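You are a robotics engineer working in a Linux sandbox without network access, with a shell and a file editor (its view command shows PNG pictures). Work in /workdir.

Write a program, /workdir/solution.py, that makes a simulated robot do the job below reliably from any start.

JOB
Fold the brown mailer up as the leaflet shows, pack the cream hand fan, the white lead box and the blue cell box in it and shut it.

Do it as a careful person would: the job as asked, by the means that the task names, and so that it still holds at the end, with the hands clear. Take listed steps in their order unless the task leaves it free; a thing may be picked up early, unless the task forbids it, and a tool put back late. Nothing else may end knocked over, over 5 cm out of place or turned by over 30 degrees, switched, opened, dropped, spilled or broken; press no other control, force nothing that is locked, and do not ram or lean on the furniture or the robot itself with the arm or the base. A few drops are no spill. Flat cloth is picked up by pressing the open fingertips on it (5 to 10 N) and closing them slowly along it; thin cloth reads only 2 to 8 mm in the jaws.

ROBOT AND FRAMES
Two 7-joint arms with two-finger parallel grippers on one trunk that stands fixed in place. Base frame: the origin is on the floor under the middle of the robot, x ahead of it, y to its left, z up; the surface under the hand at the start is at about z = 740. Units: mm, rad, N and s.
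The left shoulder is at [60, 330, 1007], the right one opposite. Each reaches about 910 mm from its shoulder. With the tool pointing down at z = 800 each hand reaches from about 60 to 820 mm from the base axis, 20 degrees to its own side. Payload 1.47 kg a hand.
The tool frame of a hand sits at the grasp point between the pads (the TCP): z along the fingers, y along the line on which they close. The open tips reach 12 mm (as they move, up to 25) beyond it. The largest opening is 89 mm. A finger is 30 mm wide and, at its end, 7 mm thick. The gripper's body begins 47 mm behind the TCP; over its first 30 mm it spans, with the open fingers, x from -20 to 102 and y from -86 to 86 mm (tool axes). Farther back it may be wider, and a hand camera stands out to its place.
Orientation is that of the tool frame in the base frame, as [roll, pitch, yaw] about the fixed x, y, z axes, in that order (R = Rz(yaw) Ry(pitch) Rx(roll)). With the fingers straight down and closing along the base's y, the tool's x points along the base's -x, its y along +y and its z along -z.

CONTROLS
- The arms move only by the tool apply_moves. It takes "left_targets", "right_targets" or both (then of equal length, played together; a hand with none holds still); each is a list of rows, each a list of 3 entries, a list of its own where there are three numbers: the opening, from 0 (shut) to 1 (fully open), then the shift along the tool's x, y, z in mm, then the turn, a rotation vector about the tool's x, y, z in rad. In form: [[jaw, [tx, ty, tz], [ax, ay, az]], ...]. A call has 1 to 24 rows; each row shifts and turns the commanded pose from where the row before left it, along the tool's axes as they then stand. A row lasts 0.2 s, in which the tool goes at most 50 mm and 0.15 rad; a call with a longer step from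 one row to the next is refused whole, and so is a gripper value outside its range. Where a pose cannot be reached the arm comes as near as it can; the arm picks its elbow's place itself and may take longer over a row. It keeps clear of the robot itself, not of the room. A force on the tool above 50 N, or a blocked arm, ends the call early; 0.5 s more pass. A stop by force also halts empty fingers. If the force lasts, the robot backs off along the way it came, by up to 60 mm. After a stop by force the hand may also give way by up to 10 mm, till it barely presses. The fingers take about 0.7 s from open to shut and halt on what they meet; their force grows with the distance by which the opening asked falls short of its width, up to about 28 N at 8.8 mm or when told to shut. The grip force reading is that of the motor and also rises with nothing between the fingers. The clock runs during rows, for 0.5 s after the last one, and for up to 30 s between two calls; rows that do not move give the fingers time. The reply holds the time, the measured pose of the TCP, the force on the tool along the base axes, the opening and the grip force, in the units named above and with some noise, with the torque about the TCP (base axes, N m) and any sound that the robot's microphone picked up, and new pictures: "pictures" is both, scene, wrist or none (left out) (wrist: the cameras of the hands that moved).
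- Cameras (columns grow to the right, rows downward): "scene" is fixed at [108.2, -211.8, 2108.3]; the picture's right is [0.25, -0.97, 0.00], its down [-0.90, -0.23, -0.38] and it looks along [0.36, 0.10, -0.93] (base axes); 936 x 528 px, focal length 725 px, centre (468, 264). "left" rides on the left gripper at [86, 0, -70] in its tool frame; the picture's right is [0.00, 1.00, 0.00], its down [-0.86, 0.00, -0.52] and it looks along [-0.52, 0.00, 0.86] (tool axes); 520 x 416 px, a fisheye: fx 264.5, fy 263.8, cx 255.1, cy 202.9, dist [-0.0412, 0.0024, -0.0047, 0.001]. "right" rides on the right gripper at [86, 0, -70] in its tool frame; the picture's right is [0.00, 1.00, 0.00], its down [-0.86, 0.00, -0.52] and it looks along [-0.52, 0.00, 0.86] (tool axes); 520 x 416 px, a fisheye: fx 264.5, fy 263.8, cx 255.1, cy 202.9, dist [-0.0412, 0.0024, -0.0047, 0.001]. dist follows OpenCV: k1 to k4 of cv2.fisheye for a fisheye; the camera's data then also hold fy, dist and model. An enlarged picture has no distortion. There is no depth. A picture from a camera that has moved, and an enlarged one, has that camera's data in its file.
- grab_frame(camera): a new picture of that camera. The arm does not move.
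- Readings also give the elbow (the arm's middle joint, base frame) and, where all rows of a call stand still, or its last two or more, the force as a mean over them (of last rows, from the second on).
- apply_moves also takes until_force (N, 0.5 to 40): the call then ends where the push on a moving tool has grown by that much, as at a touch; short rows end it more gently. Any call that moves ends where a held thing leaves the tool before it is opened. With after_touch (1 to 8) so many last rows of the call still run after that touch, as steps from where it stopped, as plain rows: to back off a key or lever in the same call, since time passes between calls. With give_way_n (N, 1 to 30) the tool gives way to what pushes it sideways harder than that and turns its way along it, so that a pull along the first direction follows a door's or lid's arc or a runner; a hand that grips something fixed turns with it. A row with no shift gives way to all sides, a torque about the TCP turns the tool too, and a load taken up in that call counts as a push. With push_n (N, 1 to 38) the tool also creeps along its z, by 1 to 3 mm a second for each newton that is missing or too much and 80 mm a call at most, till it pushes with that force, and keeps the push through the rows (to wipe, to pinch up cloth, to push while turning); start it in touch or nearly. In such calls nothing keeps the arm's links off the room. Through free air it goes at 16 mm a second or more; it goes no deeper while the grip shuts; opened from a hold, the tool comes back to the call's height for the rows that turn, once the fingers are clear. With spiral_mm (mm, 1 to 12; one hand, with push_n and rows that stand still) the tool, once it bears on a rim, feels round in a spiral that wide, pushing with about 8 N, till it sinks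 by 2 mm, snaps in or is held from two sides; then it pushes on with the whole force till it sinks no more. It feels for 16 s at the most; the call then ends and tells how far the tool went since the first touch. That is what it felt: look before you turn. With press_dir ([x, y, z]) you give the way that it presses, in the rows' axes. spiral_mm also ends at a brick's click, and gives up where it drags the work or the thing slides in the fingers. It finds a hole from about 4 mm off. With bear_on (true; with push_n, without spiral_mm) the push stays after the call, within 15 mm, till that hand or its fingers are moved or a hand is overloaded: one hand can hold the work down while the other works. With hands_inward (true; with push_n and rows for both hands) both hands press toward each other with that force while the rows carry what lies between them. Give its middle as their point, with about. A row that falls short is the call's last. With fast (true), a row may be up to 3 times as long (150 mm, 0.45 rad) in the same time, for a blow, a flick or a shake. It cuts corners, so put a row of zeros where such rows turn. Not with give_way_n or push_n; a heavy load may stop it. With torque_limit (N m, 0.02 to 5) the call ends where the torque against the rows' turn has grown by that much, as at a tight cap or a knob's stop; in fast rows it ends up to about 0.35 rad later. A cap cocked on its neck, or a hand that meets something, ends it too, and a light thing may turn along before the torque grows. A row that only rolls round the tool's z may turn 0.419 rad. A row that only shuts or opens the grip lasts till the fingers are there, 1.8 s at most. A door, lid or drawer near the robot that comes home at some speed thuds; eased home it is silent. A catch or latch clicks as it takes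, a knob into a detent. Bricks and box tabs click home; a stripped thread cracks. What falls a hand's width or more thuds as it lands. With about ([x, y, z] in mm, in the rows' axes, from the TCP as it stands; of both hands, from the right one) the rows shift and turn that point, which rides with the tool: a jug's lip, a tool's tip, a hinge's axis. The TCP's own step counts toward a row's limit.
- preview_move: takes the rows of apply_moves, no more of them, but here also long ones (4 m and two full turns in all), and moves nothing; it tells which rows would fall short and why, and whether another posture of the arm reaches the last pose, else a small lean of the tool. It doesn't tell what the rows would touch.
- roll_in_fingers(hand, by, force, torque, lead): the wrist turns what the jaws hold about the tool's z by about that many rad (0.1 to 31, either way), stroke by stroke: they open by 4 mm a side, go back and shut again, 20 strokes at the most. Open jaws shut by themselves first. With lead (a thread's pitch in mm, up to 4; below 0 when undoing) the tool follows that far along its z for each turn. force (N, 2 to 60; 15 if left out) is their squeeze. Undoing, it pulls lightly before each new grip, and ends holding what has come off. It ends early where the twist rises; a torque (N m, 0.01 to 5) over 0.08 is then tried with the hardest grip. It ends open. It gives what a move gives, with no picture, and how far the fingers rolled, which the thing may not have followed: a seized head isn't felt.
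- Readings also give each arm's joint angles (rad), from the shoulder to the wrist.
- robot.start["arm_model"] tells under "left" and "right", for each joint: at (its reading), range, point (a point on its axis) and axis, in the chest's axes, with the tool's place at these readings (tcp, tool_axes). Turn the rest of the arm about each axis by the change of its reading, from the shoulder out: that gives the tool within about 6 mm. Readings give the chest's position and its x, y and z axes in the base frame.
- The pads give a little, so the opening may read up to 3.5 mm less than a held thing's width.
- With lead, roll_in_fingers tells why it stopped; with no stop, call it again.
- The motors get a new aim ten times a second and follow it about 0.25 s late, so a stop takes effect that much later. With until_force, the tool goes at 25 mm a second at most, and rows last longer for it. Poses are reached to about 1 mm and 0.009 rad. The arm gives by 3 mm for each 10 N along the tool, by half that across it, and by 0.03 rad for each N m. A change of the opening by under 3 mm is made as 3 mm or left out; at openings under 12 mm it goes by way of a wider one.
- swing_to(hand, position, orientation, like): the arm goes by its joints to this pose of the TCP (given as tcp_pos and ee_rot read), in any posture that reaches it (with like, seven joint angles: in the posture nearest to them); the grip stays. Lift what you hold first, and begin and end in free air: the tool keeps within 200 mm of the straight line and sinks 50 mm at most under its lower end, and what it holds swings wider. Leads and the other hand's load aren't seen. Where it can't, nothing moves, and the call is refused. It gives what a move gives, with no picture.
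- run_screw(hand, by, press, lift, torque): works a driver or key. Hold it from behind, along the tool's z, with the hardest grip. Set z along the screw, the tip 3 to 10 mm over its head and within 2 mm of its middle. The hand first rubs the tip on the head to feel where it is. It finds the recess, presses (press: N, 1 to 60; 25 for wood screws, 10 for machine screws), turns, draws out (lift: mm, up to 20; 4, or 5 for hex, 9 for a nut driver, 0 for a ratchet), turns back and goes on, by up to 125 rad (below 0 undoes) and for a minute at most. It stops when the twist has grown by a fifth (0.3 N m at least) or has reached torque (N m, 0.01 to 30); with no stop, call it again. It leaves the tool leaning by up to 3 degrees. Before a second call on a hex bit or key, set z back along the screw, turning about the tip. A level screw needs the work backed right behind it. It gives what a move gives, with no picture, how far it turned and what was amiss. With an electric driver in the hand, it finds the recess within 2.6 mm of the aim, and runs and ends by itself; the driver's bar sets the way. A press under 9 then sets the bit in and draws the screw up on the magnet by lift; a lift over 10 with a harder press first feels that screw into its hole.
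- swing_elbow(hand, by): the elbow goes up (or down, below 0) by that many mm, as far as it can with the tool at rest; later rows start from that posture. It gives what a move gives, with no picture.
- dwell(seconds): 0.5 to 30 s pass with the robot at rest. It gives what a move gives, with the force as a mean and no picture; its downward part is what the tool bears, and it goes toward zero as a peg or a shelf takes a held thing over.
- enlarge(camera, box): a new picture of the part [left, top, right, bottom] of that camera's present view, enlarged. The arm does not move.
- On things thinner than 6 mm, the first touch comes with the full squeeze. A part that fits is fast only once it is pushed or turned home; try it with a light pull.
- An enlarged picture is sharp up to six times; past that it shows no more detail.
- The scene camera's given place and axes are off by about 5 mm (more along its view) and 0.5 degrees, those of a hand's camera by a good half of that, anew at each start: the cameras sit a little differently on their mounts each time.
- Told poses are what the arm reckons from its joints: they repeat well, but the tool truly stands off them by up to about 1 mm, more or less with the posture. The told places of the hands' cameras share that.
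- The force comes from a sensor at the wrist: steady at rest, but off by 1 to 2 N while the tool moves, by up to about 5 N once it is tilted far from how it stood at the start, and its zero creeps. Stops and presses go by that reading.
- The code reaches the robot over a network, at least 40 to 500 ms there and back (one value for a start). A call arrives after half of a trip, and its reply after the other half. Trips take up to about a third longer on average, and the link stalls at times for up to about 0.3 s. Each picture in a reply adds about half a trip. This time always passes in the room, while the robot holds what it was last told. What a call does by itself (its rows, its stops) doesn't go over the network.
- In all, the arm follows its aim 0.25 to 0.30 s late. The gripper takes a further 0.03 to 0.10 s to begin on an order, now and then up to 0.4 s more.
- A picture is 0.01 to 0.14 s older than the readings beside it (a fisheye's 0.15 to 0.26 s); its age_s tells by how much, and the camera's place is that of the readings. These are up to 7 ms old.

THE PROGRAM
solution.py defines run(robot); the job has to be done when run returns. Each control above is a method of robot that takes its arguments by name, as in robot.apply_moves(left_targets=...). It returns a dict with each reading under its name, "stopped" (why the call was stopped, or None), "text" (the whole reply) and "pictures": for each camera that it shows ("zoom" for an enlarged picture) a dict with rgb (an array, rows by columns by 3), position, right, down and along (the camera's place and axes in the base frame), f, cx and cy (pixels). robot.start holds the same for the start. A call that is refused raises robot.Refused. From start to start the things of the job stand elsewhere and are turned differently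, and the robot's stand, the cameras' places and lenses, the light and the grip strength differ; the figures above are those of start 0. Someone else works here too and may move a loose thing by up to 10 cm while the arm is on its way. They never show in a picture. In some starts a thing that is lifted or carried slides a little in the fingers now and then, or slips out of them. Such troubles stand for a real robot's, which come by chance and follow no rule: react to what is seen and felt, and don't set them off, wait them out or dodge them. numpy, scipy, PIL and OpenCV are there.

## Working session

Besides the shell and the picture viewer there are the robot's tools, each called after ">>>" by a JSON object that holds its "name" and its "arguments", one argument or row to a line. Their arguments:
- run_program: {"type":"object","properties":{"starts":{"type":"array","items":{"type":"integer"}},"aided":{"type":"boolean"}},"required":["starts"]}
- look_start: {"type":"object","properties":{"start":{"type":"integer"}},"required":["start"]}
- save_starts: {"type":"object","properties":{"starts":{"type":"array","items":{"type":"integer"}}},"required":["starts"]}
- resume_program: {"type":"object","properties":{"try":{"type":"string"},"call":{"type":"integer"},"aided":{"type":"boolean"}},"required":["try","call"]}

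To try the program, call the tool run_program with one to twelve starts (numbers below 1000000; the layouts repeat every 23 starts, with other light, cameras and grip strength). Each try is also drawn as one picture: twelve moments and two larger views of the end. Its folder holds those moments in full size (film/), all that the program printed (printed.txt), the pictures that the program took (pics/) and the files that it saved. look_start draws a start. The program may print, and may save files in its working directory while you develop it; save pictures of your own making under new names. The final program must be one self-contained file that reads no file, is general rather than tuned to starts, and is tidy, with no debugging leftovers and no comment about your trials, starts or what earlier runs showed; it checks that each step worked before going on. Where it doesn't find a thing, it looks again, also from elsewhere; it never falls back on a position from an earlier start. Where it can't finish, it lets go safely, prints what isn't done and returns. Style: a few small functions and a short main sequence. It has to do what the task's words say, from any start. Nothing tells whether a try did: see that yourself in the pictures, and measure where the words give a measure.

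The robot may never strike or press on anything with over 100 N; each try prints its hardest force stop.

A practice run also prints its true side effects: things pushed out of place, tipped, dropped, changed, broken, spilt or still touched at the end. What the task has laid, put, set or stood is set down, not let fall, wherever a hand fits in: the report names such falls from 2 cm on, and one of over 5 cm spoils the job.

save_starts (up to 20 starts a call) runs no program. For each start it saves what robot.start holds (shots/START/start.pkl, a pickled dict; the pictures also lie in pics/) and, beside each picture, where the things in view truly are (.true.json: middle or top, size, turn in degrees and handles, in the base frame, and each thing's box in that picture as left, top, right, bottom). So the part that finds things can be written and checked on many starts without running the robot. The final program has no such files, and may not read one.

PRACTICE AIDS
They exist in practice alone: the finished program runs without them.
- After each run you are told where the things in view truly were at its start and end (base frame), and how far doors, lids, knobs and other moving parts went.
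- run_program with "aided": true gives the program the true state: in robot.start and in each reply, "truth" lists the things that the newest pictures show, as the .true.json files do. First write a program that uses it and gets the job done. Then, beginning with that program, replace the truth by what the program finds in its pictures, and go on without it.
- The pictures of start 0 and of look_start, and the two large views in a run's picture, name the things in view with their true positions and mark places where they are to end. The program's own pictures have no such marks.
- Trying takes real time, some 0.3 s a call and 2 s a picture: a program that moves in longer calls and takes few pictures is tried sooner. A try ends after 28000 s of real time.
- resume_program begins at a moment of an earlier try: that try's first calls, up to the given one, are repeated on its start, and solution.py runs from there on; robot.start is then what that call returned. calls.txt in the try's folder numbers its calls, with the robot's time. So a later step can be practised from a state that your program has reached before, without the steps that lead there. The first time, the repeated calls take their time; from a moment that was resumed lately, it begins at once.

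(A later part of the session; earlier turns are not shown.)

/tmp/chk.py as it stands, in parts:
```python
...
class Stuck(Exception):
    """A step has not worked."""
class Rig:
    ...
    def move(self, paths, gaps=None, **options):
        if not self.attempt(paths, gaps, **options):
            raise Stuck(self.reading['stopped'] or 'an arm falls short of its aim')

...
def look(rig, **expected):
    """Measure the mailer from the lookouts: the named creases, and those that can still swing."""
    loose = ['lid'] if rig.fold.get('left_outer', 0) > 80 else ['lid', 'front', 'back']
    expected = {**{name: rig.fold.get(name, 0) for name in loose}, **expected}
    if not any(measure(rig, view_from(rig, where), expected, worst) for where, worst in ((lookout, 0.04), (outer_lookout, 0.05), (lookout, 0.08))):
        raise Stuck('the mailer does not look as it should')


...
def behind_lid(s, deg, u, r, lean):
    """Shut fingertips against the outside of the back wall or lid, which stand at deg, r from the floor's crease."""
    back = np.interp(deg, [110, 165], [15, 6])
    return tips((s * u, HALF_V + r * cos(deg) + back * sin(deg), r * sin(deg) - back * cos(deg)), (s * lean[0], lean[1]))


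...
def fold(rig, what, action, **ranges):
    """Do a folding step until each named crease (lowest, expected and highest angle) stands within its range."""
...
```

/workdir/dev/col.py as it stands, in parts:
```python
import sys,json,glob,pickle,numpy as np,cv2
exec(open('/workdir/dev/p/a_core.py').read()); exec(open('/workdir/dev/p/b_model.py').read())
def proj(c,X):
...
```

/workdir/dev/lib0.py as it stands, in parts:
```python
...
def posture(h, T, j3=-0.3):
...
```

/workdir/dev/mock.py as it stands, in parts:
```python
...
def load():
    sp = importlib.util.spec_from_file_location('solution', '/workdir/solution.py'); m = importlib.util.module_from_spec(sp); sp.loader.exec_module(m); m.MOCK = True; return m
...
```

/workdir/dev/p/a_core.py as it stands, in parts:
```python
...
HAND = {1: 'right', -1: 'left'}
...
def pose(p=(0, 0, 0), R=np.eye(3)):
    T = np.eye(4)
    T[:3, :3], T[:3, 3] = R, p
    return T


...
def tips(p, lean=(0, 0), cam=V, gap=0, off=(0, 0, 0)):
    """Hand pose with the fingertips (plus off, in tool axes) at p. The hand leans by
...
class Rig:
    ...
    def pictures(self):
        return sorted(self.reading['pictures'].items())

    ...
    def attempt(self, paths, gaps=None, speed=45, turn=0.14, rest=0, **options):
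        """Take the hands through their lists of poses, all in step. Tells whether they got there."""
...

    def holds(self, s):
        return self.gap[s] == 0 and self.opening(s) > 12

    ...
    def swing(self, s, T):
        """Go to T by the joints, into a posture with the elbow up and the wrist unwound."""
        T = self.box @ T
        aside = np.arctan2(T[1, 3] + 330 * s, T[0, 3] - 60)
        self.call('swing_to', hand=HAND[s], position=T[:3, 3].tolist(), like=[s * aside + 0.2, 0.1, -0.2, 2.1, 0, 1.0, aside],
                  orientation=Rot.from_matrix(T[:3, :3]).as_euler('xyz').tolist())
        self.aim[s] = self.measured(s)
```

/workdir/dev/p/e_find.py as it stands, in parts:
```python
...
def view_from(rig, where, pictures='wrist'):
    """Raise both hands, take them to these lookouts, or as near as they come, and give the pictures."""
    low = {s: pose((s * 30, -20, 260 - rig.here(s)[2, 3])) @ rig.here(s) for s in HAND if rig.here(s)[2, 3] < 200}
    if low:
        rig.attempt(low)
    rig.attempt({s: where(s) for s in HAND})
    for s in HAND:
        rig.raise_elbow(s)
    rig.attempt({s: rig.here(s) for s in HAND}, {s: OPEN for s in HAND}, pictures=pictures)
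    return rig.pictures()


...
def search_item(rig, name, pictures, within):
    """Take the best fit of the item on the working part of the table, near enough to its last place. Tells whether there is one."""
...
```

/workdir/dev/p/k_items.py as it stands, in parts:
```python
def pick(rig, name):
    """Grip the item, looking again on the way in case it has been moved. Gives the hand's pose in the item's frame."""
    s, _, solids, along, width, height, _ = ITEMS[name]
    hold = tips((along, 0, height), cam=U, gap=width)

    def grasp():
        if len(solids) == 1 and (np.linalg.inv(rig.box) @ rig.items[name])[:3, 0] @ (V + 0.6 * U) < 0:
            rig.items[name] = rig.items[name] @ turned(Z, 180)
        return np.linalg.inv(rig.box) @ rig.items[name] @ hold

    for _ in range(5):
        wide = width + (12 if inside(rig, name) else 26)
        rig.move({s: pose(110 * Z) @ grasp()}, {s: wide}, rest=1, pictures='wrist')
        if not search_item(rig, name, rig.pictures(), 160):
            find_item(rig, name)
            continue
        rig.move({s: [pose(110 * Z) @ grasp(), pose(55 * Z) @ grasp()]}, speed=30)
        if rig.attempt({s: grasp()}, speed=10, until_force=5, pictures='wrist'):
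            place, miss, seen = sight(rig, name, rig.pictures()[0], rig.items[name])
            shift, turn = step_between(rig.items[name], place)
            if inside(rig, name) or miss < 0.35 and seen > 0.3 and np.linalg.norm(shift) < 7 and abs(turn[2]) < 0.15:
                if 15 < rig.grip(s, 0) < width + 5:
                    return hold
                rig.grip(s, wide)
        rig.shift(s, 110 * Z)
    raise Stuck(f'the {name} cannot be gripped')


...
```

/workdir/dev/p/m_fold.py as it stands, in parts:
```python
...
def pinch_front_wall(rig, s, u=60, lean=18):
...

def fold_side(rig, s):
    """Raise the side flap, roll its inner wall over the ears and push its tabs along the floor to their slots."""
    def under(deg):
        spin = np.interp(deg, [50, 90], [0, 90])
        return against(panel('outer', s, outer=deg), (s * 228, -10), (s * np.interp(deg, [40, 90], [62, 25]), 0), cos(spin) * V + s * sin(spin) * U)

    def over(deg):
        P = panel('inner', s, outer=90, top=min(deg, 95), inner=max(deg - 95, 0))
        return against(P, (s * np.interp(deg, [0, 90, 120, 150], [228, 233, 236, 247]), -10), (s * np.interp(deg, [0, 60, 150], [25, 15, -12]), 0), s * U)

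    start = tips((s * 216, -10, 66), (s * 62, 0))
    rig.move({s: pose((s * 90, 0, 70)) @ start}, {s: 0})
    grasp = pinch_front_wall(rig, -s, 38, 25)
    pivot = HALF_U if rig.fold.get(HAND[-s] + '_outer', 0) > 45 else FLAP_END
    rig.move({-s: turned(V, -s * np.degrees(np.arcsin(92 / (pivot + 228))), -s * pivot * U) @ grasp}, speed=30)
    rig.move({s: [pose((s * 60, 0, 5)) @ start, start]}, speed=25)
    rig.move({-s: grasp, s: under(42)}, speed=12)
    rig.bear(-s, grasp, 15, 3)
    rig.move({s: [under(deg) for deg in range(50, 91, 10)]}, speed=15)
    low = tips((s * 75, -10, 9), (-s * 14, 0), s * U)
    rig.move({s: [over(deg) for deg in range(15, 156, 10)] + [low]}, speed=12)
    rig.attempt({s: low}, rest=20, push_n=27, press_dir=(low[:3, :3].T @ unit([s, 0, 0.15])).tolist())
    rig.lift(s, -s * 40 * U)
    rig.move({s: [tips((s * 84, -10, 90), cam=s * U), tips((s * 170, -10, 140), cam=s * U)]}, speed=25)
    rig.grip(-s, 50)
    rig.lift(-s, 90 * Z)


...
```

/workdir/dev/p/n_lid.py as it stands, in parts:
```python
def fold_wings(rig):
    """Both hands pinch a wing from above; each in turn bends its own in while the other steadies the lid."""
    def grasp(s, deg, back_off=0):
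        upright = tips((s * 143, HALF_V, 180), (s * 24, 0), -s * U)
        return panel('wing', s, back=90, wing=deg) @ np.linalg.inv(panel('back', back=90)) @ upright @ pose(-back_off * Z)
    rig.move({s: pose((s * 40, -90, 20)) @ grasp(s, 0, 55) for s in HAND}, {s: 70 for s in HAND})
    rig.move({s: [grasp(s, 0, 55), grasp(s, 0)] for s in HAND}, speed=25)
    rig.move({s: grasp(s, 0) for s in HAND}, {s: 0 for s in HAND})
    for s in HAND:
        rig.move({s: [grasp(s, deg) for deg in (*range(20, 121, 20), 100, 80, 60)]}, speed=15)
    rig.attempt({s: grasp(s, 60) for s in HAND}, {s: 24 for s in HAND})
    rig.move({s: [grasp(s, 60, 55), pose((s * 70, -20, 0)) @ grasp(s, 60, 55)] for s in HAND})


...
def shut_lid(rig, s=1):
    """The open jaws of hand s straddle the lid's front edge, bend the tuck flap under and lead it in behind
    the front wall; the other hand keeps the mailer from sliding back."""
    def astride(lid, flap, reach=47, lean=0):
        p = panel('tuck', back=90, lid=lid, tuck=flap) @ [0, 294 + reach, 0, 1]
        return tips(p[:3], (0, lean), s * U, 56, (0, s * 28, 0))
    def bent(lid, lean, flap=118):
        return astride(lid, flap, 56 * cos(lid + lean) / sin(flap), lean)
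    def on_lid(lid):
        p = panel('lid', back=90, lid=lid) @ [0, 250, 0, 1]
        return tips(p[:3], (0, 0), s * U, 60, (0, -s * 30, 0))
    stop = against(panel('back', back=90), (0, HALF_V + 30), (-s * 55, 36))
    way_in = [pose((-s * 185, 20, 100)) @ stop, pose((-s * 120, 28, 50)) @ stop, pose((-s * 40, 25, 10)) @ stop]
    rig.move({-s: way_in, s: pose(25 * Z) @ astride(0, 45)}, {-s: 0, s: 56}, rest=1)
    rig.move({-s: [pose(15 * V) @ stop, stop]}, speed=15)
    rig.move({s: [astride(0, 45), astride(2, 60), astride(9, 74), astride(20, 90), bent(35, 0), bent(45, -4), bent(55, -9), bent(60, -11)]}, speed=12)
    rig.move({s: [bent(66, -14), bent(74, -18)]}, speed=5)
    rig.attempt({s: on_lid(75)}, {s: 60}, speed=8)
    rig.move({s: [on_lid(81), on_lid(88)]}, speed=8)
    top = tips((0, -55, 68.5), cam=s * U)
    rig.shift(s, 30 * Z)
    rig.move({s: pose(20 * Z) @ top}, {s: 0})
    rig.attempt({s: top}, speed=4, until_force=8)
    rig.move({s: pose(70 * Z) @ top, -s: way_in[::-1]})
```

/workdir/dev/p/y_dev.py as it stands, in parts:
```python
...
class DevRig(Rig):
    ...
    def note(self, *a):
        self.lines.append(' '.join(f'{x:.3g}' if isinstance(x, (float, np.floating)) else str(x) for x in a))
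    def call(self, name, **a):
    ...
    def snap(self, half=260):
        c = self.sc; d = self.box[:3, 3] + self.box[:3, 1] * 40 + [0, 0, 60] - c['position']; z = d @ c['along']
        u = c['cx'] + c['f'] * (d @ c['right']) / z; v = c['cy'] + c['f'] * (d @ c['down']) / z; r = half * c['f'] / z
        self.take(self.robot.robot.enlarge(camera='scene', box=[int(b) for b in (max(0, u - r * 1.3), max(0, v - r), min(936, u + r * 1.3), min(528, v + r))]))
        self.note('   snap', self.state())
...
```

```bash
cd /workdir/dev; cat > p/z_exp.py <<'E'
def lock_side(rig, s):
    def st(what):
        rig.note('--', what); rig.snap(200); look(rig)
    st('first')
    rig.call('dwell', seconds=20); st('after 20')
    for hold in (0.5, 10):
        way = [behind_lid(s, 70, 230, 110, (28, 15)), behind_lid(s, 72, 60, 110, (28, 24))]
        rig.move({s: way}, {s: 0}); rig.move({s: behind_lid(s, 97, 60, 110, (28, 24))}, speed=8, rest=1)
        rig.call('dwell', seconds=hold); rig.snap(200)
        rig.move({s: way[::-1]}); st('nudged')
        rig.call('dwell', seconds=20); st('after 20')
    raise Stuck('end')
E
grep -B3 "== fold the right" ../runs/057_start6/log.txt | head -4 | cut -c1-100;  ./rp 057_start6 123
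```

```text
120 t258 view_from:381 l[-241  -39  301] F[0 0 0] g0 r[240 -39 299] F[-3  0  0] g0
123 t263 view_from:384 l[-244  -45  311] F[0 0 0] g89 r[243 -45 311] F[-2  0  0] g89
LOOK [499.7   6.7 -88.5] moved [-0.1 -0.2  0.1] miss 0.012 seen 0.98 l=-5 f=69 b=81 lfe=77 lbe=77 | 
== fold the right side
REPLAY = ('057_start6', 123)
```

>>> {"name": "resume_program", "arguments": {
  "try": "057_start6",
  "call": 123,
  "aided": true
}}

```text
start 6: the program ran to its end; ended at 408 s after 47 calls; force stops 0; side effects: none; picture: runs/059_start6/film.png
truly, at the start (base frame, mm): brown mailer middle [530.0, -21.0, 741.0], turned -84.0 degrees; cream hand fan middle [668.0, 297.0, 761.0], turned -102.0 degrees; brown mailer inside top [534.0, -20.0, 743.0], turned -84.0 degrees; white lead box middle [662.0, -371.0, 750.0], turned 111.0 degrees; blue cell box middle [692.0, -220.0, 751.0], turned -122.0 degrees; brown mailer left front ear middle [407.0, 118.0, 741.0], turned to -0.0 degrees (shut 90.0, open 0.0); brown mailer left outer wall middle [515.0, 131.0, 741.0], turned to 0.0 degrees (shut 90.0, open 0.0); brown mailer left wall top middle [511.0, 168.0, 741.0], turned to 0.0 degrees (shut 90.0, open 0.0); brown mailer left inner wall middle [508.0, 205.0, 741.0], turned to 0.0 degrees (shut 90.0, open 0.0); brown mailer front wall middle [420.0, -32.0, 741.0], turned to 0.0 degrees (shut 90.0, open 0.0); brown mailer left back ear middle [624.0, 139.0, 741.0], turned to 0.0 degrees (shut 90.0, open 0.0); brown mailer back wall middle [640.0, -10.0, 741.0], turned to -0.0 degrees (shut 90.0, open 0.0); brown mailer right front ear middle [436.0, -181.0, 741.0], turned to -0.0 degrees (shut 90.0, open 0.0); brown mailer right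 outer wall middle [545.0, -172.0, 741.0], turned to 0.0 degrees (shut 90.0, open 0.0); brown mailer right wall top middle [549.0, -210.0, 741.0], turned to 0.0 degrees (shut 90.0, open 0.0); brown mailer right inner wall middle [552.0, -246.0, 741.0], turned to 0.0 degrees (shut 90.0, open 0.0)
truly, at the end (base frame, mm): brown mailer middle [482.0, 18.0, 741.0], turned -90.0 degrees; cream hand fan middle [628.0, 426.0, 761.0], turned -102.0 degrees; brown mailer inside top [486.0, 18.0, 743.0], turned -90.0 degrees; white lead box middle [662.0, -371.0, 750.0], turned 111.0 degrees; blue cell box middle [571.0, -361.0, 751.0], turned -122.0 degrees; brown mailer right lid wing middle [548.0, -115.0, 887.0], turned to 8.6 degrees (shut 90.0, open 0.0); brown mailer left lid wing middle [553.0, 150.0, 887.0], turned to 1.4 degrees (shut 90.0, open 0.0); brown mailer tuck flap middle [548.0, 17.0, 990.0], turned to -0.0 degrees (shut 90.0, open 0.0); brown mailer right front ear middle [424.0, -103.0, 785.0], turned to 80.3 degrees (shut 90.0, open 0.0); brown mailer left front ear middle [425.0, 139.0, 785.0], turned to 80.2 degrees (shut 90.0, open 0.0); brown mailer lid middle [553.0, 17.0, 884.0], turned to 1.0 degrees (shut 90.0, open 0.0); brown mailer left inner wall middle [483.0, 244.0, 743.0], turned to 1.0 degrees (shut 90.0, open 0.0); brown mailer right inner wall middle [481.0, -209.0, 742.0], turned to 0.1 degrees (shut 90.0, open 0.0); brown mailer right wall top middle [481.0, -172.0, 742.0], turned to 0.1 degrees (shut 90.0, open 0.0); brown mailer left wall top middle [483.0, 208.0, 742.0], turned to 1.0 degrees (shut 90.0, open 0.0); brown mailer right back ear middle [522.0, -101.0, 773.0], turned to 83.8 degrees (shut 90.0, open 0.0)
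truly, parts that move: brown mailer left front ear turns from 90 (shut) to 0 (open) degrees: -0 at the start, -18.8 to 157.3 on the way, 80.2 at the end; brown mailer left outer wall turns from 90 (shut) to 0 (open) degrees: 0 at the start, -0.1 to 4 on the way, 0 at the end; brown mailer left wall top turns from 90 (shut) to 0 (open) degrees: 0 at the start, 0 to 2.9 on the way, 1 at the end; brown mailer left inner wall turns from 90 (shut) to 0 (open) degrees: 0 at the start, 0 to 2.5 on the way, 1 at the end; brown mailer front wall turns from 90 (shut) to 0 (open) degrees: 0 at the start, 0 to 143.8 on the way, 67.7 at the end; brown mailer left back ear turns from 90 (shut) to 0 (open) degrees: 0 at the start, -73.9 to 158 on the way, 82.5 at the end; brown mailer back wall turns from 90 (shut) to 0 (open) degrees: -0 at the start, -0 to 160.9 on the way, 91.7 at the end; brown mailer right front ear turns from 90 (shut) to 0 (open) degrees: -0 at the start, -18.8 to 157.7 on the way, 80.3 at the end
Not done: end
['== turn the left ears in'] 135s real
```

```bash
cd /workdir/dev; sed -n '/^-- first/,$p' ../runs/059_start6/log.txt | grep -v view_from | sed 's/LOOK.*seen/LOOK/; s/d=\[[^]]*\]//' | cut -c1-130 | head -40
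```

```text
-- first
   snap  t0 lbe=83 lfe=80 rbe=84 rfe=80 rlw=8
LOOK 0.98 l=-5 f=69 b=81 | true  t0 lbe=83 lfe=80 rbe=84 rfe=80 rlw=8
128 t307 lock_side:1042 l[-244  -44  311] F[0 0 1] g89 r[243 -45 311] F[-3  0  0] g89
-- after 20
   snap  t0 lbe=83 lfe=80 rbe=84 rfe=80 rlw=8
LOOK 0.98 l=-5 f=69 b=81 | true  t0 lbe=83 lfe=80 rbe=84 rfe=80 rlw=8
133 t314 lock_side:1045 r[ 61 125 100] F[1 0 1] g0
134 t316 lock_side:1045 r[ 61  78 109] F[ 0  0 -1] g0
135 t317 lock_side:1046 l[-244  -44  311] F[0 0 1] g89 r[ 61  78 109] F[ 0  0 -1] g0
   snap  t0 bw=92 fw=68 rbe=84 rfe=80 rlw=9
136 t319 lock_side:1047 r[231 128  97] F[-1  0 -1] g0
-- nudged
   snap  t0 bw=92 lfe=80 rbe=84 rfe=80 rlw=9
LOOK 0.98 l=-7 f=69 b=98 | true  t0 lbe=82 lfe=80 rfe=80 rlw=9
142 t347 lock_side:1048 l[-231  -38  311] F[0 0 1] g89 r[256 -33 309] F[-2  0  0] g89
-- after 20
   snap  t0 lbe=82 lfe=80 rfe=80 rlw=9
LOOK 0.98 l=-7 f=69 b=98 | true  t0 lbe=82 lfe=80 rbe=84 rfe=80 rlw=9
147 t355 lock_side:1045 r[ 61 125  98] F[ 0  0 -1] g0
148 t358 lock_side:1045 r[ 61  79 109] F[ 0  0 -1] g0
149 t368 lock_side:1046 l[-244  -44  312] F[0 0 1] g89 r[ 61  79 109] F[ 0  0 -1] g0
   snap  t0 bw=92 fw=68 lbe=82 rbe=84 rfe=80 rlw=9
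150 t371 lock_side:1047 r[230 128  96] F[-1  0 -1] g0
-- nudged
   snap  t0 bw=92 lfe=80 rbe=84 rfe=80 rlw=9
LOOK 0.98 l=-7 f=69 b=98 | true  t0 lbe=82 lfe=80 rbe=84 rfe=80 rlw=9
156 t400 lock_side:1048 l[-242  -44  311] F[0 0 1] g89 r[244 -31 310] F[-2  0  0] g89
-- after 20
   snap  t0 lbe=82 lfe=80 rbe=84 rfe=80 rlw=9
LOOK 0.98 l=-7 f=69 b=98 | true  t0 lbe=82 lfe=80 rbe=84 rfe=80 rlw=9
161 t406 let_go:181 l[-263  -75  371] F[0 0 0] g89
162 t408 let_go:181 r[263 -76 369] F[-2  0  0] g89
```

```bash
cd /workdir/dev; rm p/z_exp.py; cat > flips.py <<'E'
import pickle,zlib,sys,glob,re,numpy as np
for d in sorted(sum((glob.glob(f'/workdir/runs/{a}') for a in sys.argv[1:]), [])):
    L=pickle.load(open(d+'/tape.pkl','rb')); last={}; out=[]
    for l in open(d+'/log.txt'):
        m=re.match(r'(\d+) t\d+ (\S+)',l)
        if m:
            r=pickle.loads(zlib.decompress(L[int(m[1])][1]))
            for h in ('left','right'):
                q=r[h+'_joint angles']; st=('W' if q[5]<0 else '')+('S' if abs(q[2])>1.7 else '')
                if st!=last.get(h,''): out.append(f'{m[1]}{h[0]}:{st or "ok"}@{m[2][:9]}')
                last[h]=st
    print(d[-10:], ' '.join(out)[:420])
E
python3 flips.py '057*' '056_start4' '056_start7' '056_start13'
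```

```text
56_start13 80l:W@raise_lid 84l:ok@raise_lid 154r:S@view_from 160r:ok@pinch_fro 176r:S@view_from 210r:ok@pack:637
056_start4 100l:W@raise_lid 105l:ok@raise_lid 158r:S@fold_side 166r:ok@fold_side 172r:S@fold_side 180l:S@fold_side 182r:ok@pinch_fro 188l:ok@fold_side 196r:S@fold_side 212r:ok@pick:549 224r:S@pick:554 231r:ok@pack:637 237r:S@fold_wing 239r:ok@fold_wing
056_start7 140l:W@raise_lid 145l:ok@raise_lid 160l:S@fold_ears 173l:ok@fold_ears 277l:S@fold_wing 277r:S@fold_wing 279r:ok@fold_wing 281l:ok@fold_wing
057_start0 57l:W@raise_lid 62l:ok@raise_lid 77l:S@fold_ears 90l:ok@fold_ears 197r:S@fold_wing 224r:ok@shut_lid: 234r:S@view_from
57_start10 93l:W@raise_lid 98l:ok@raise_lid 185l:S@fold_side 193l:ok@fold_side 197l:S@fold_side 205l:ok@seat_tabs 207l:S@seat_tabs 212l:ok@carry:575 217l:S@pack:640
57_start13 78l:W@raise_lid 82l:ok@raise_lid 97l:S@fold_ears 111l:ok@view_from 123l:W@fold_ears 130l:WS@view_from 136l:W@pinch_fro 150r:S@view_from 151l:WS@view_from 155r:ok@seat_tabs 158l:W@fold_side 173r:S@view_from 174l:WS@view_from 178l:W@seat_tabs
057_start3 86l:W@raise_lid 91l:ok@raise_lid 106l:S@fold_ears 119l:ok@fold_ears 144r:S@fold_side 152r:ok@fold_side 156r:S@fold_side 164r:ok@seat_tabs 166r:S@seat_tabs 169r:ok@pinch_fro 181r:S@fold_side 219r:ok@pack:640
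057_start6 59l:S@raise_lid 62l:ok@raise_lid 68l:W@raise_lid 71l:ok@raise_lid 81l:S@view_from 139r:S@view_from 159r:ok@view_from 164r:S@fold_side 179r:ok@view_from
057_start9 89l:W@raise_lid 94l:ok@raise_lid 109l:S@fold_ears 122l:ok@fold_ears 228r:S@fold_wing 230r:ok@fold_wing
```

```bash
cd /workdir/dev; cat > ed.py <<'E'
def sub(f, a, b):
    f='/workdir/dev/p/'+f; s=open(f).read(); assert s.count(a)==1, (f, a, s.count(a)); open(f,'w').write(s.replace(a,b))
E
python3 - <<'E'
from ed import sub
sub('a_core.py', '''    def holds(self, s):''', '''    def unwind(self, s):
        """Bring a wrist that has flipped over on the way, and so reaches less far, back to its usual posture."""
        if self.reading[HAND[s] + '_joint angles'][5] < 0:
            with suppress(Stuck):
                self.move({s: tips((s * 320, -80, 340), (s * 18, -20))})
                self.swing(s, tips((s * 320, -80, 340)))

    def holds(self, s):''')
sub('e_find.py', '''    rig.attempt({s: where(s) for s in HAND})
''', '''    for s in HAND:
        rig.unwind(s)
    rig.attempt({s: where(s) for s in HAND})
''')
sub('k_items.py', '''        rig.move({s: pose(110 * Z) @ grasp()}, {s: wide}, rest=1, pictures='wrist')
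        if not search_item(rig, name, rig.pictures(), 160):''', '''        over = rig.attempt({s: pose(110 * Z) @ grasp()}, {s: wide}, rest=1, pictures='wrist')
        if not (over and search_item(rig, name, rig.pictures(), 160)):''')
sub('m_fold.py', '''def fold_side(rig, s):''', '''def straighten_back(rig, s):
    """Push the lid from behind until the back wall stands upright, so that its ears lie under the side walls' tops."""
    way = [behind_lid(s, 70, 230, 110, (28, 15)), behind_lid(s, 72, 60, 110, (28, 24))]
    rig.move({s: way}, {s: 0})
    rig.move({s: behind_lid(s, 93, 60, 110, (28, 24))}, speed=8, rest=1)
    rig.move({s: way[::-1]})


def fold_side(rig, s):''')
sub('m_fold.py', '''    rig.move({s: pose((s * 90, 0, 70)) @ start}, {s: 0})
    grasp = pinch_front_wall(rig, -s, 38, 25)
''', '''    grasp = pinch_front_wall(rig, -s, 38, 25)
    if rig.fold['back'] < 88:
        straighten_back(rig, s)
    rig.move({s: pose((s * 90, 0, 70)) @ start}, {s: 0})
''')
sub('n_lid.py', "speed=4, until_force=8)", "speed=4, until_force=13)")
E
grep -n -E "^(12[6-9]|13[0-4]) " ../runs/057_start13/log.txt | cut -c1-90
```

```text
160:126 t282 fold_ears:806 l[-143 -130   11] F[0 0 0] g0
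161:127 t287 fold_ears:807 l[-71 -61  38] F[0 0 0] g0
162:128 t289 fold_ears:808 l[-206  -52  113] F[0 0 0] g0
163:129 t290 fold_ears:809 r[107 -38  91] F[0 0 0] g0
164:130 t292 view_from:380 l[-236  -72  238] F[0 0 0] g0 r[136 -58 236] F[0 0 0] g0
165:131 t295 view_from:381 l[-240  -37  301] F[1 0 0] g0 r[239 -40 300] F[0 0 0] g0
166:134 t300 view_from:384 l[-243  -44  312] F[1 0 0] g89 r[242 -45 310] F[0 0 0] g89
```

```bash
cd /workdir/dev; ./rp 057_start13 130
```

```text
REPLAY = ('057_start13', 130)
```

>>> {"name": "resume_program", "arguments": {
  "try": "057_start13",
  "call": 130,
  "aided": true
}}

```text
start 13: the program ran to its end; ended at 636 s after 136 calls; force stops 0; side effects: none; picture: runs/060_start13/film.png
truly, at the start (base frame, mm): brown mailer middle [508.0, -63.0, 741.0], turned -86.0 degrees; cream hand fan middle [608.0, 305.0, 761.0], turned -69.0 degrees; brown mailer inside top [512.0, -62.0, 743.0], turned -86.0 degrees; white lead box middle [643.0, -390.0, 750.0], turned -64.0 degrees; blue cell box middle [718.0, -297.0, 751.0], turned -61.0 degrees; brown mailer left wall top middle [495.0, 127.0, 741.0], turned to 0.0 degrees (shut 90.0, open 0.0); brown mailer left outer wall middle [497.0, 90.0, 741.0], turned to 0.0 degrees (shut 90.0, open 0.0); brown mailer left inner wall middle [492.0, 164.0, 741.0], turned to 0.0 degrees (shut 90.0, open 0.0); brown mailer left front ear middle [389.0, 79.0, 741.0], turned to -0.0 degrees (shut 90.0, open 0.0); brown mailer left back ear middle [606.0, 95.0, 741.0], turned to 0.0 degrees (shut 90.0, open 0.0); brown mailer right inner wall middle [524.0, -289.0, 741.0], turned to 0.0 degrees (shut 90.0, open 0.0); brown mailer right front ear middle [410.0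, -220.0, 741.0], turned to -0.0 degrees (shut 90.0, open 0.0); brown mailer right wall top middle [521.0, -252.0, 741.0], turned to 0.0 degrees (shut 90.0, open 0.0); brown mailer right outer wall middle [519.0, -215.0, 741.0], turned to 0.0 degrees (shut 90.0, open 0.0); brown mailer front wall middle [398.0, -70.0, 741.0], turned to 0.0 degrees (shut 90.0, open 0.0); brown mailer back wall middle [618.0, -55.0, 741.0], turned to -0.0 degrees (shut 90.0, open 0.0)
truly, at the end (base frame, mm): brown mailer middle [502.0, 0.0, 741.0], turned -89.0 degrees; brown mailer left wall top middle [501.0, 115.0, 810.0], turned to 86.8 degrees (shut 90.0, open 0.0); brown mailer right wall top middle [504.0, -116.0, 810.0], turned to 85.3 degrees (shut 90.0, open 0.0); brown mailer left lid wing middle [499.0, 104.0, 782.0], turned to 95.6 degrees (shut 90.0, open 0.0); brown mailer left outer wall middle [501.0, 118.0, 776.0], turned to 89.6 degrees (shut 90.0, open 0.0); brown mailer right lid wing middle [502.0, -106.0, 782.0], turned to 94.1 degrees (shut 90.0, open 0.0); brown mailer right outer wall middle [504.0, -119.0, 776.0], turned to 89.6 degrees (shut 90.0, open 0.0); brown mailer left inner wall middle [501.0, 111.0, 776.0], turned to 92.6 degrees (shut 90.0, open 0.0); brown mailer right inner wall middle [504.0, -112.0, 777.0], turned to 94.1 degrees (shut 90.0, open 0.0); brown mailer lid middle [503.0, 0.0, 808.0], turned to 89.9 degrees (shut 90.0, open 0.0); brown mailer tuck flap middle [428.0, -1.0, 776.0], turned to 89.8 degrees (shut 90.0, open 0.0); brown mailer front wall middle [425.0, -1.0, 775.0], turned to 89.2 degrees (shut 90.0, open 0.0); brown mailer back wall middle [578.0, 1.0, 776.0], turned to 91.1 degrees (shut 90.0, open 0.0)
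truly, parts that move: brown mailer left wall top turns from 90 (shut) to 0 (open) degrees: 0 at the start, 0 to 98.6 on the way, 86.8 at the end; brown mailer left outer wall turns from 90 (shut) to 0 (open) degrees: 0 at the start, -0.1 to 89.9 on the way, 89.6 at the end; brown mailer left inner wall turns from 90 (shut) to 0 (open) degrees: 0 at the start, 0 to 107.7 on the way, 92.6 at the end; brown mailer left front ear turns from 90 (shut) to 0 (open) degrees: -0 at the start, -19 to 157.9 on the way, 89.6 at the end; brown mailer left back ear turns from 90 (shut) to 0 (open) degrees: 0 at the start, -74.5 to 156.3 on the way, 89.7 at the end; brown mailer right inner wall turns from 90 (shut) to 0 (open) degrees: 0 at the start, 0 to 107.1 on the way, 94.1 at the end; brown mailer right front ear turns from 90 (shut) to 0 (open) degrees: -0 at the start, -19 to 160.5 on the way, 89.6 at the end; brown mailer right wall top turns from 90 (shut) to 0 (open) degrees: 0 at the start, 0 to 98.5 on the way, 85.3 at the end
['== shut the lid'] 582s real
```

```bash
cd /workdir/dev; sed -n '/^130 t/,$p' ../runs/060_start13/log.txt | grep -E "unwind|LOOK|straighten|!!|==|set down" | sed 's/; the commanded.*got//; s/the force on the tool changed by asked./touch/' | cut -c1-170 | head -50; python3 flips.py 060_start13
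```

```text
131 t310 unwind:173 l[-320  -77  342] F[1 0 0] g0
132 t320 unwind:174 l[-320  -80  340] F[0 0 0] g0 r[136 -58 236] F[0 0 0] g0
LOOK [500.6   4.2 -87.4] moved [ 0.3 -0.2 -0.1] miss 0.014 seen 0.99 l=-5 f=70 b=81 lfe=82 lbe=77 | true d=[1.2 0.4 0.4] t0 lbe=82 lfe=81 rbe=81 rfe=83 rlw=8
== fold the right side
140 t340 straighten_back:824 r[ 62 125  99] F[2 0 0] g0
141 t342 straighten_back:825 r[ 60  85 110] F[0 1 0] g0
142 t344 straighten_back:826 r[228 128  97] F[0 0 0] g0
LOOK [504.6  -1.3 -89. ] moved [ 5.7  3.8 -1.6] miss 0.018 seen 0.98 l=-3 f=87 b=89 ro=89 | true d=[0.7 1.3 1. ] t0 lfe=81 rbe=90 rfe=90 riw=102 rlw=8 row=90 rwt=78
161 t390 seat_tabs:863 r[113 -11  71] F[-1  0  1] g0 !! stopped in row 8 (right hand): touch; the commanded pose !! click, click
== fold the left side
LOOK [505.3   3.1 -89.2] moved [-4.4  0.8 -0.2] miss 0.017 seen 0.98 l=-2 f=91 b=90 lo=91 | true d=[1.1 1.7 1.2] t0 lfe=90 liw=102 low=90 lwt=77 rfe=90 riw=94 rlw=8 row=9
184 t445 seat_tabs:863 l[-113  -10   71] F[0 0 2] g0 !! stopped in row 8 (left hand): touch; the commanded pose  !! click, click
== cream hand fan
192 t467 carry:587 l[ 4 13 14] F[0 1 0] g36 !! stopped in row 5 (left hand): touch; the commanded pose 
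set down 3.26
== white lead box
206 t500 carry:587 r[ 56 -44  17] F[-1  0  1] g30 !! stopped in row 6 (right hand): touch; the commanded pose
set down 3.46
== blue cell box
216 t526 carry:587 r[65 -2 14] F[-1  0  0] g22 !! stopped in row 6 (right hand): touch; the commanded pose
set down -0.16
LOOK [508.7   1.7 -88.6] moved [1.4 3.4 0.6] miss 0.008 seen 0.79 l=-0 lw=1 rw=8 | true d=[-0.3 -1.7 -0.4] t0 lfe=90 liw=92 low=90 lwt=87 rfe=90 riw=94 rlw=8 row=90 rwt=8
== bend the wings in
LOOK [510.    2.1 -89.3] moved [-0.3  1.2 -0.7] miss 0.010 seen 0.79 l=0 lw=57 rw=56 | true d=[-1.  -0.9  0.3] t0 lfe=90 liw=92 llw=58 low=90 lwt=87 rfe=90 riw=94 rlw=58 
== bend the tuck flap in
LOOK [512.9   0.5 -89.6] moved [ 1.6  2.9 -0.3] miss 0.010 seen 0.78 l=-1 lw=107 rw=97 t=55 | true d=[-0.5 -0.9  0.6] t0 lfe=90 liw=93 llw=103 low=90 lwt=87 rfe=90 riw=94
== shut the lid
LOOK [502.6  -0.9 -89.4] moved [  1.3 -10.4   0.2] miss 0.007 seen 0.98 l=90 t=95 | true d=[-0.9 -0.6  0.4] t0 lbe=90 lfe=90 liw=93 llw=96 low=90 lwt=87 rfe=90 riw=94 rlw
60_start13 78l:W@raise_lid 82l:ok@raise_lid 97l:S@fold_ears 111l:ok@view_from 123l:W@fold_ears 130l:WS@view_from 132l:ok@unwind:17 225l:S@fold_wing 229l:ok@fold_wing 230l:S@fold_wing
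```

```bash
cd /workdir/dev; ./rp; ls ../shots/18/pics; python3 mock.py 18 | cut -c1-900; python3 - <<'E'
import json,glob
tr={}
for f in glob.glob('/workdir/shots/18/pics/*.true.json'):
    for v in json.load(open(f)).values():
        if isinstance(v,list): tr.update({x['name']:x for x in v})
for k,x in tr.items():
    if 'mailer ' not in k: print(k,x.get('centre'),x.get('yaw'))
E
```

```text
REPLAY = None
000_left.json
000_left.png
000_left.true.json
000_right.json
000_right.png
000_right.true.json
000_scene.json
000_scene.png
000_scene.true.json
18 450 39s 25 calls 0 parked {'view_from:390 r straight': 2, 'view_from:390 r reach': 38, 'view_from:393 r reach': 3, 'let_go:188 r reach': 4} Not done: there is no room to set the white lead box aside

brown mailer [424.0, 477.0, 741.0] -25.0
cream hand fan [313.0, 741.0, 761.0] -75.0
white lead box [576.0, 190.0, 750.0] 52.0
blue cell box [709.0, 331.0, 751.0] 60.0
```

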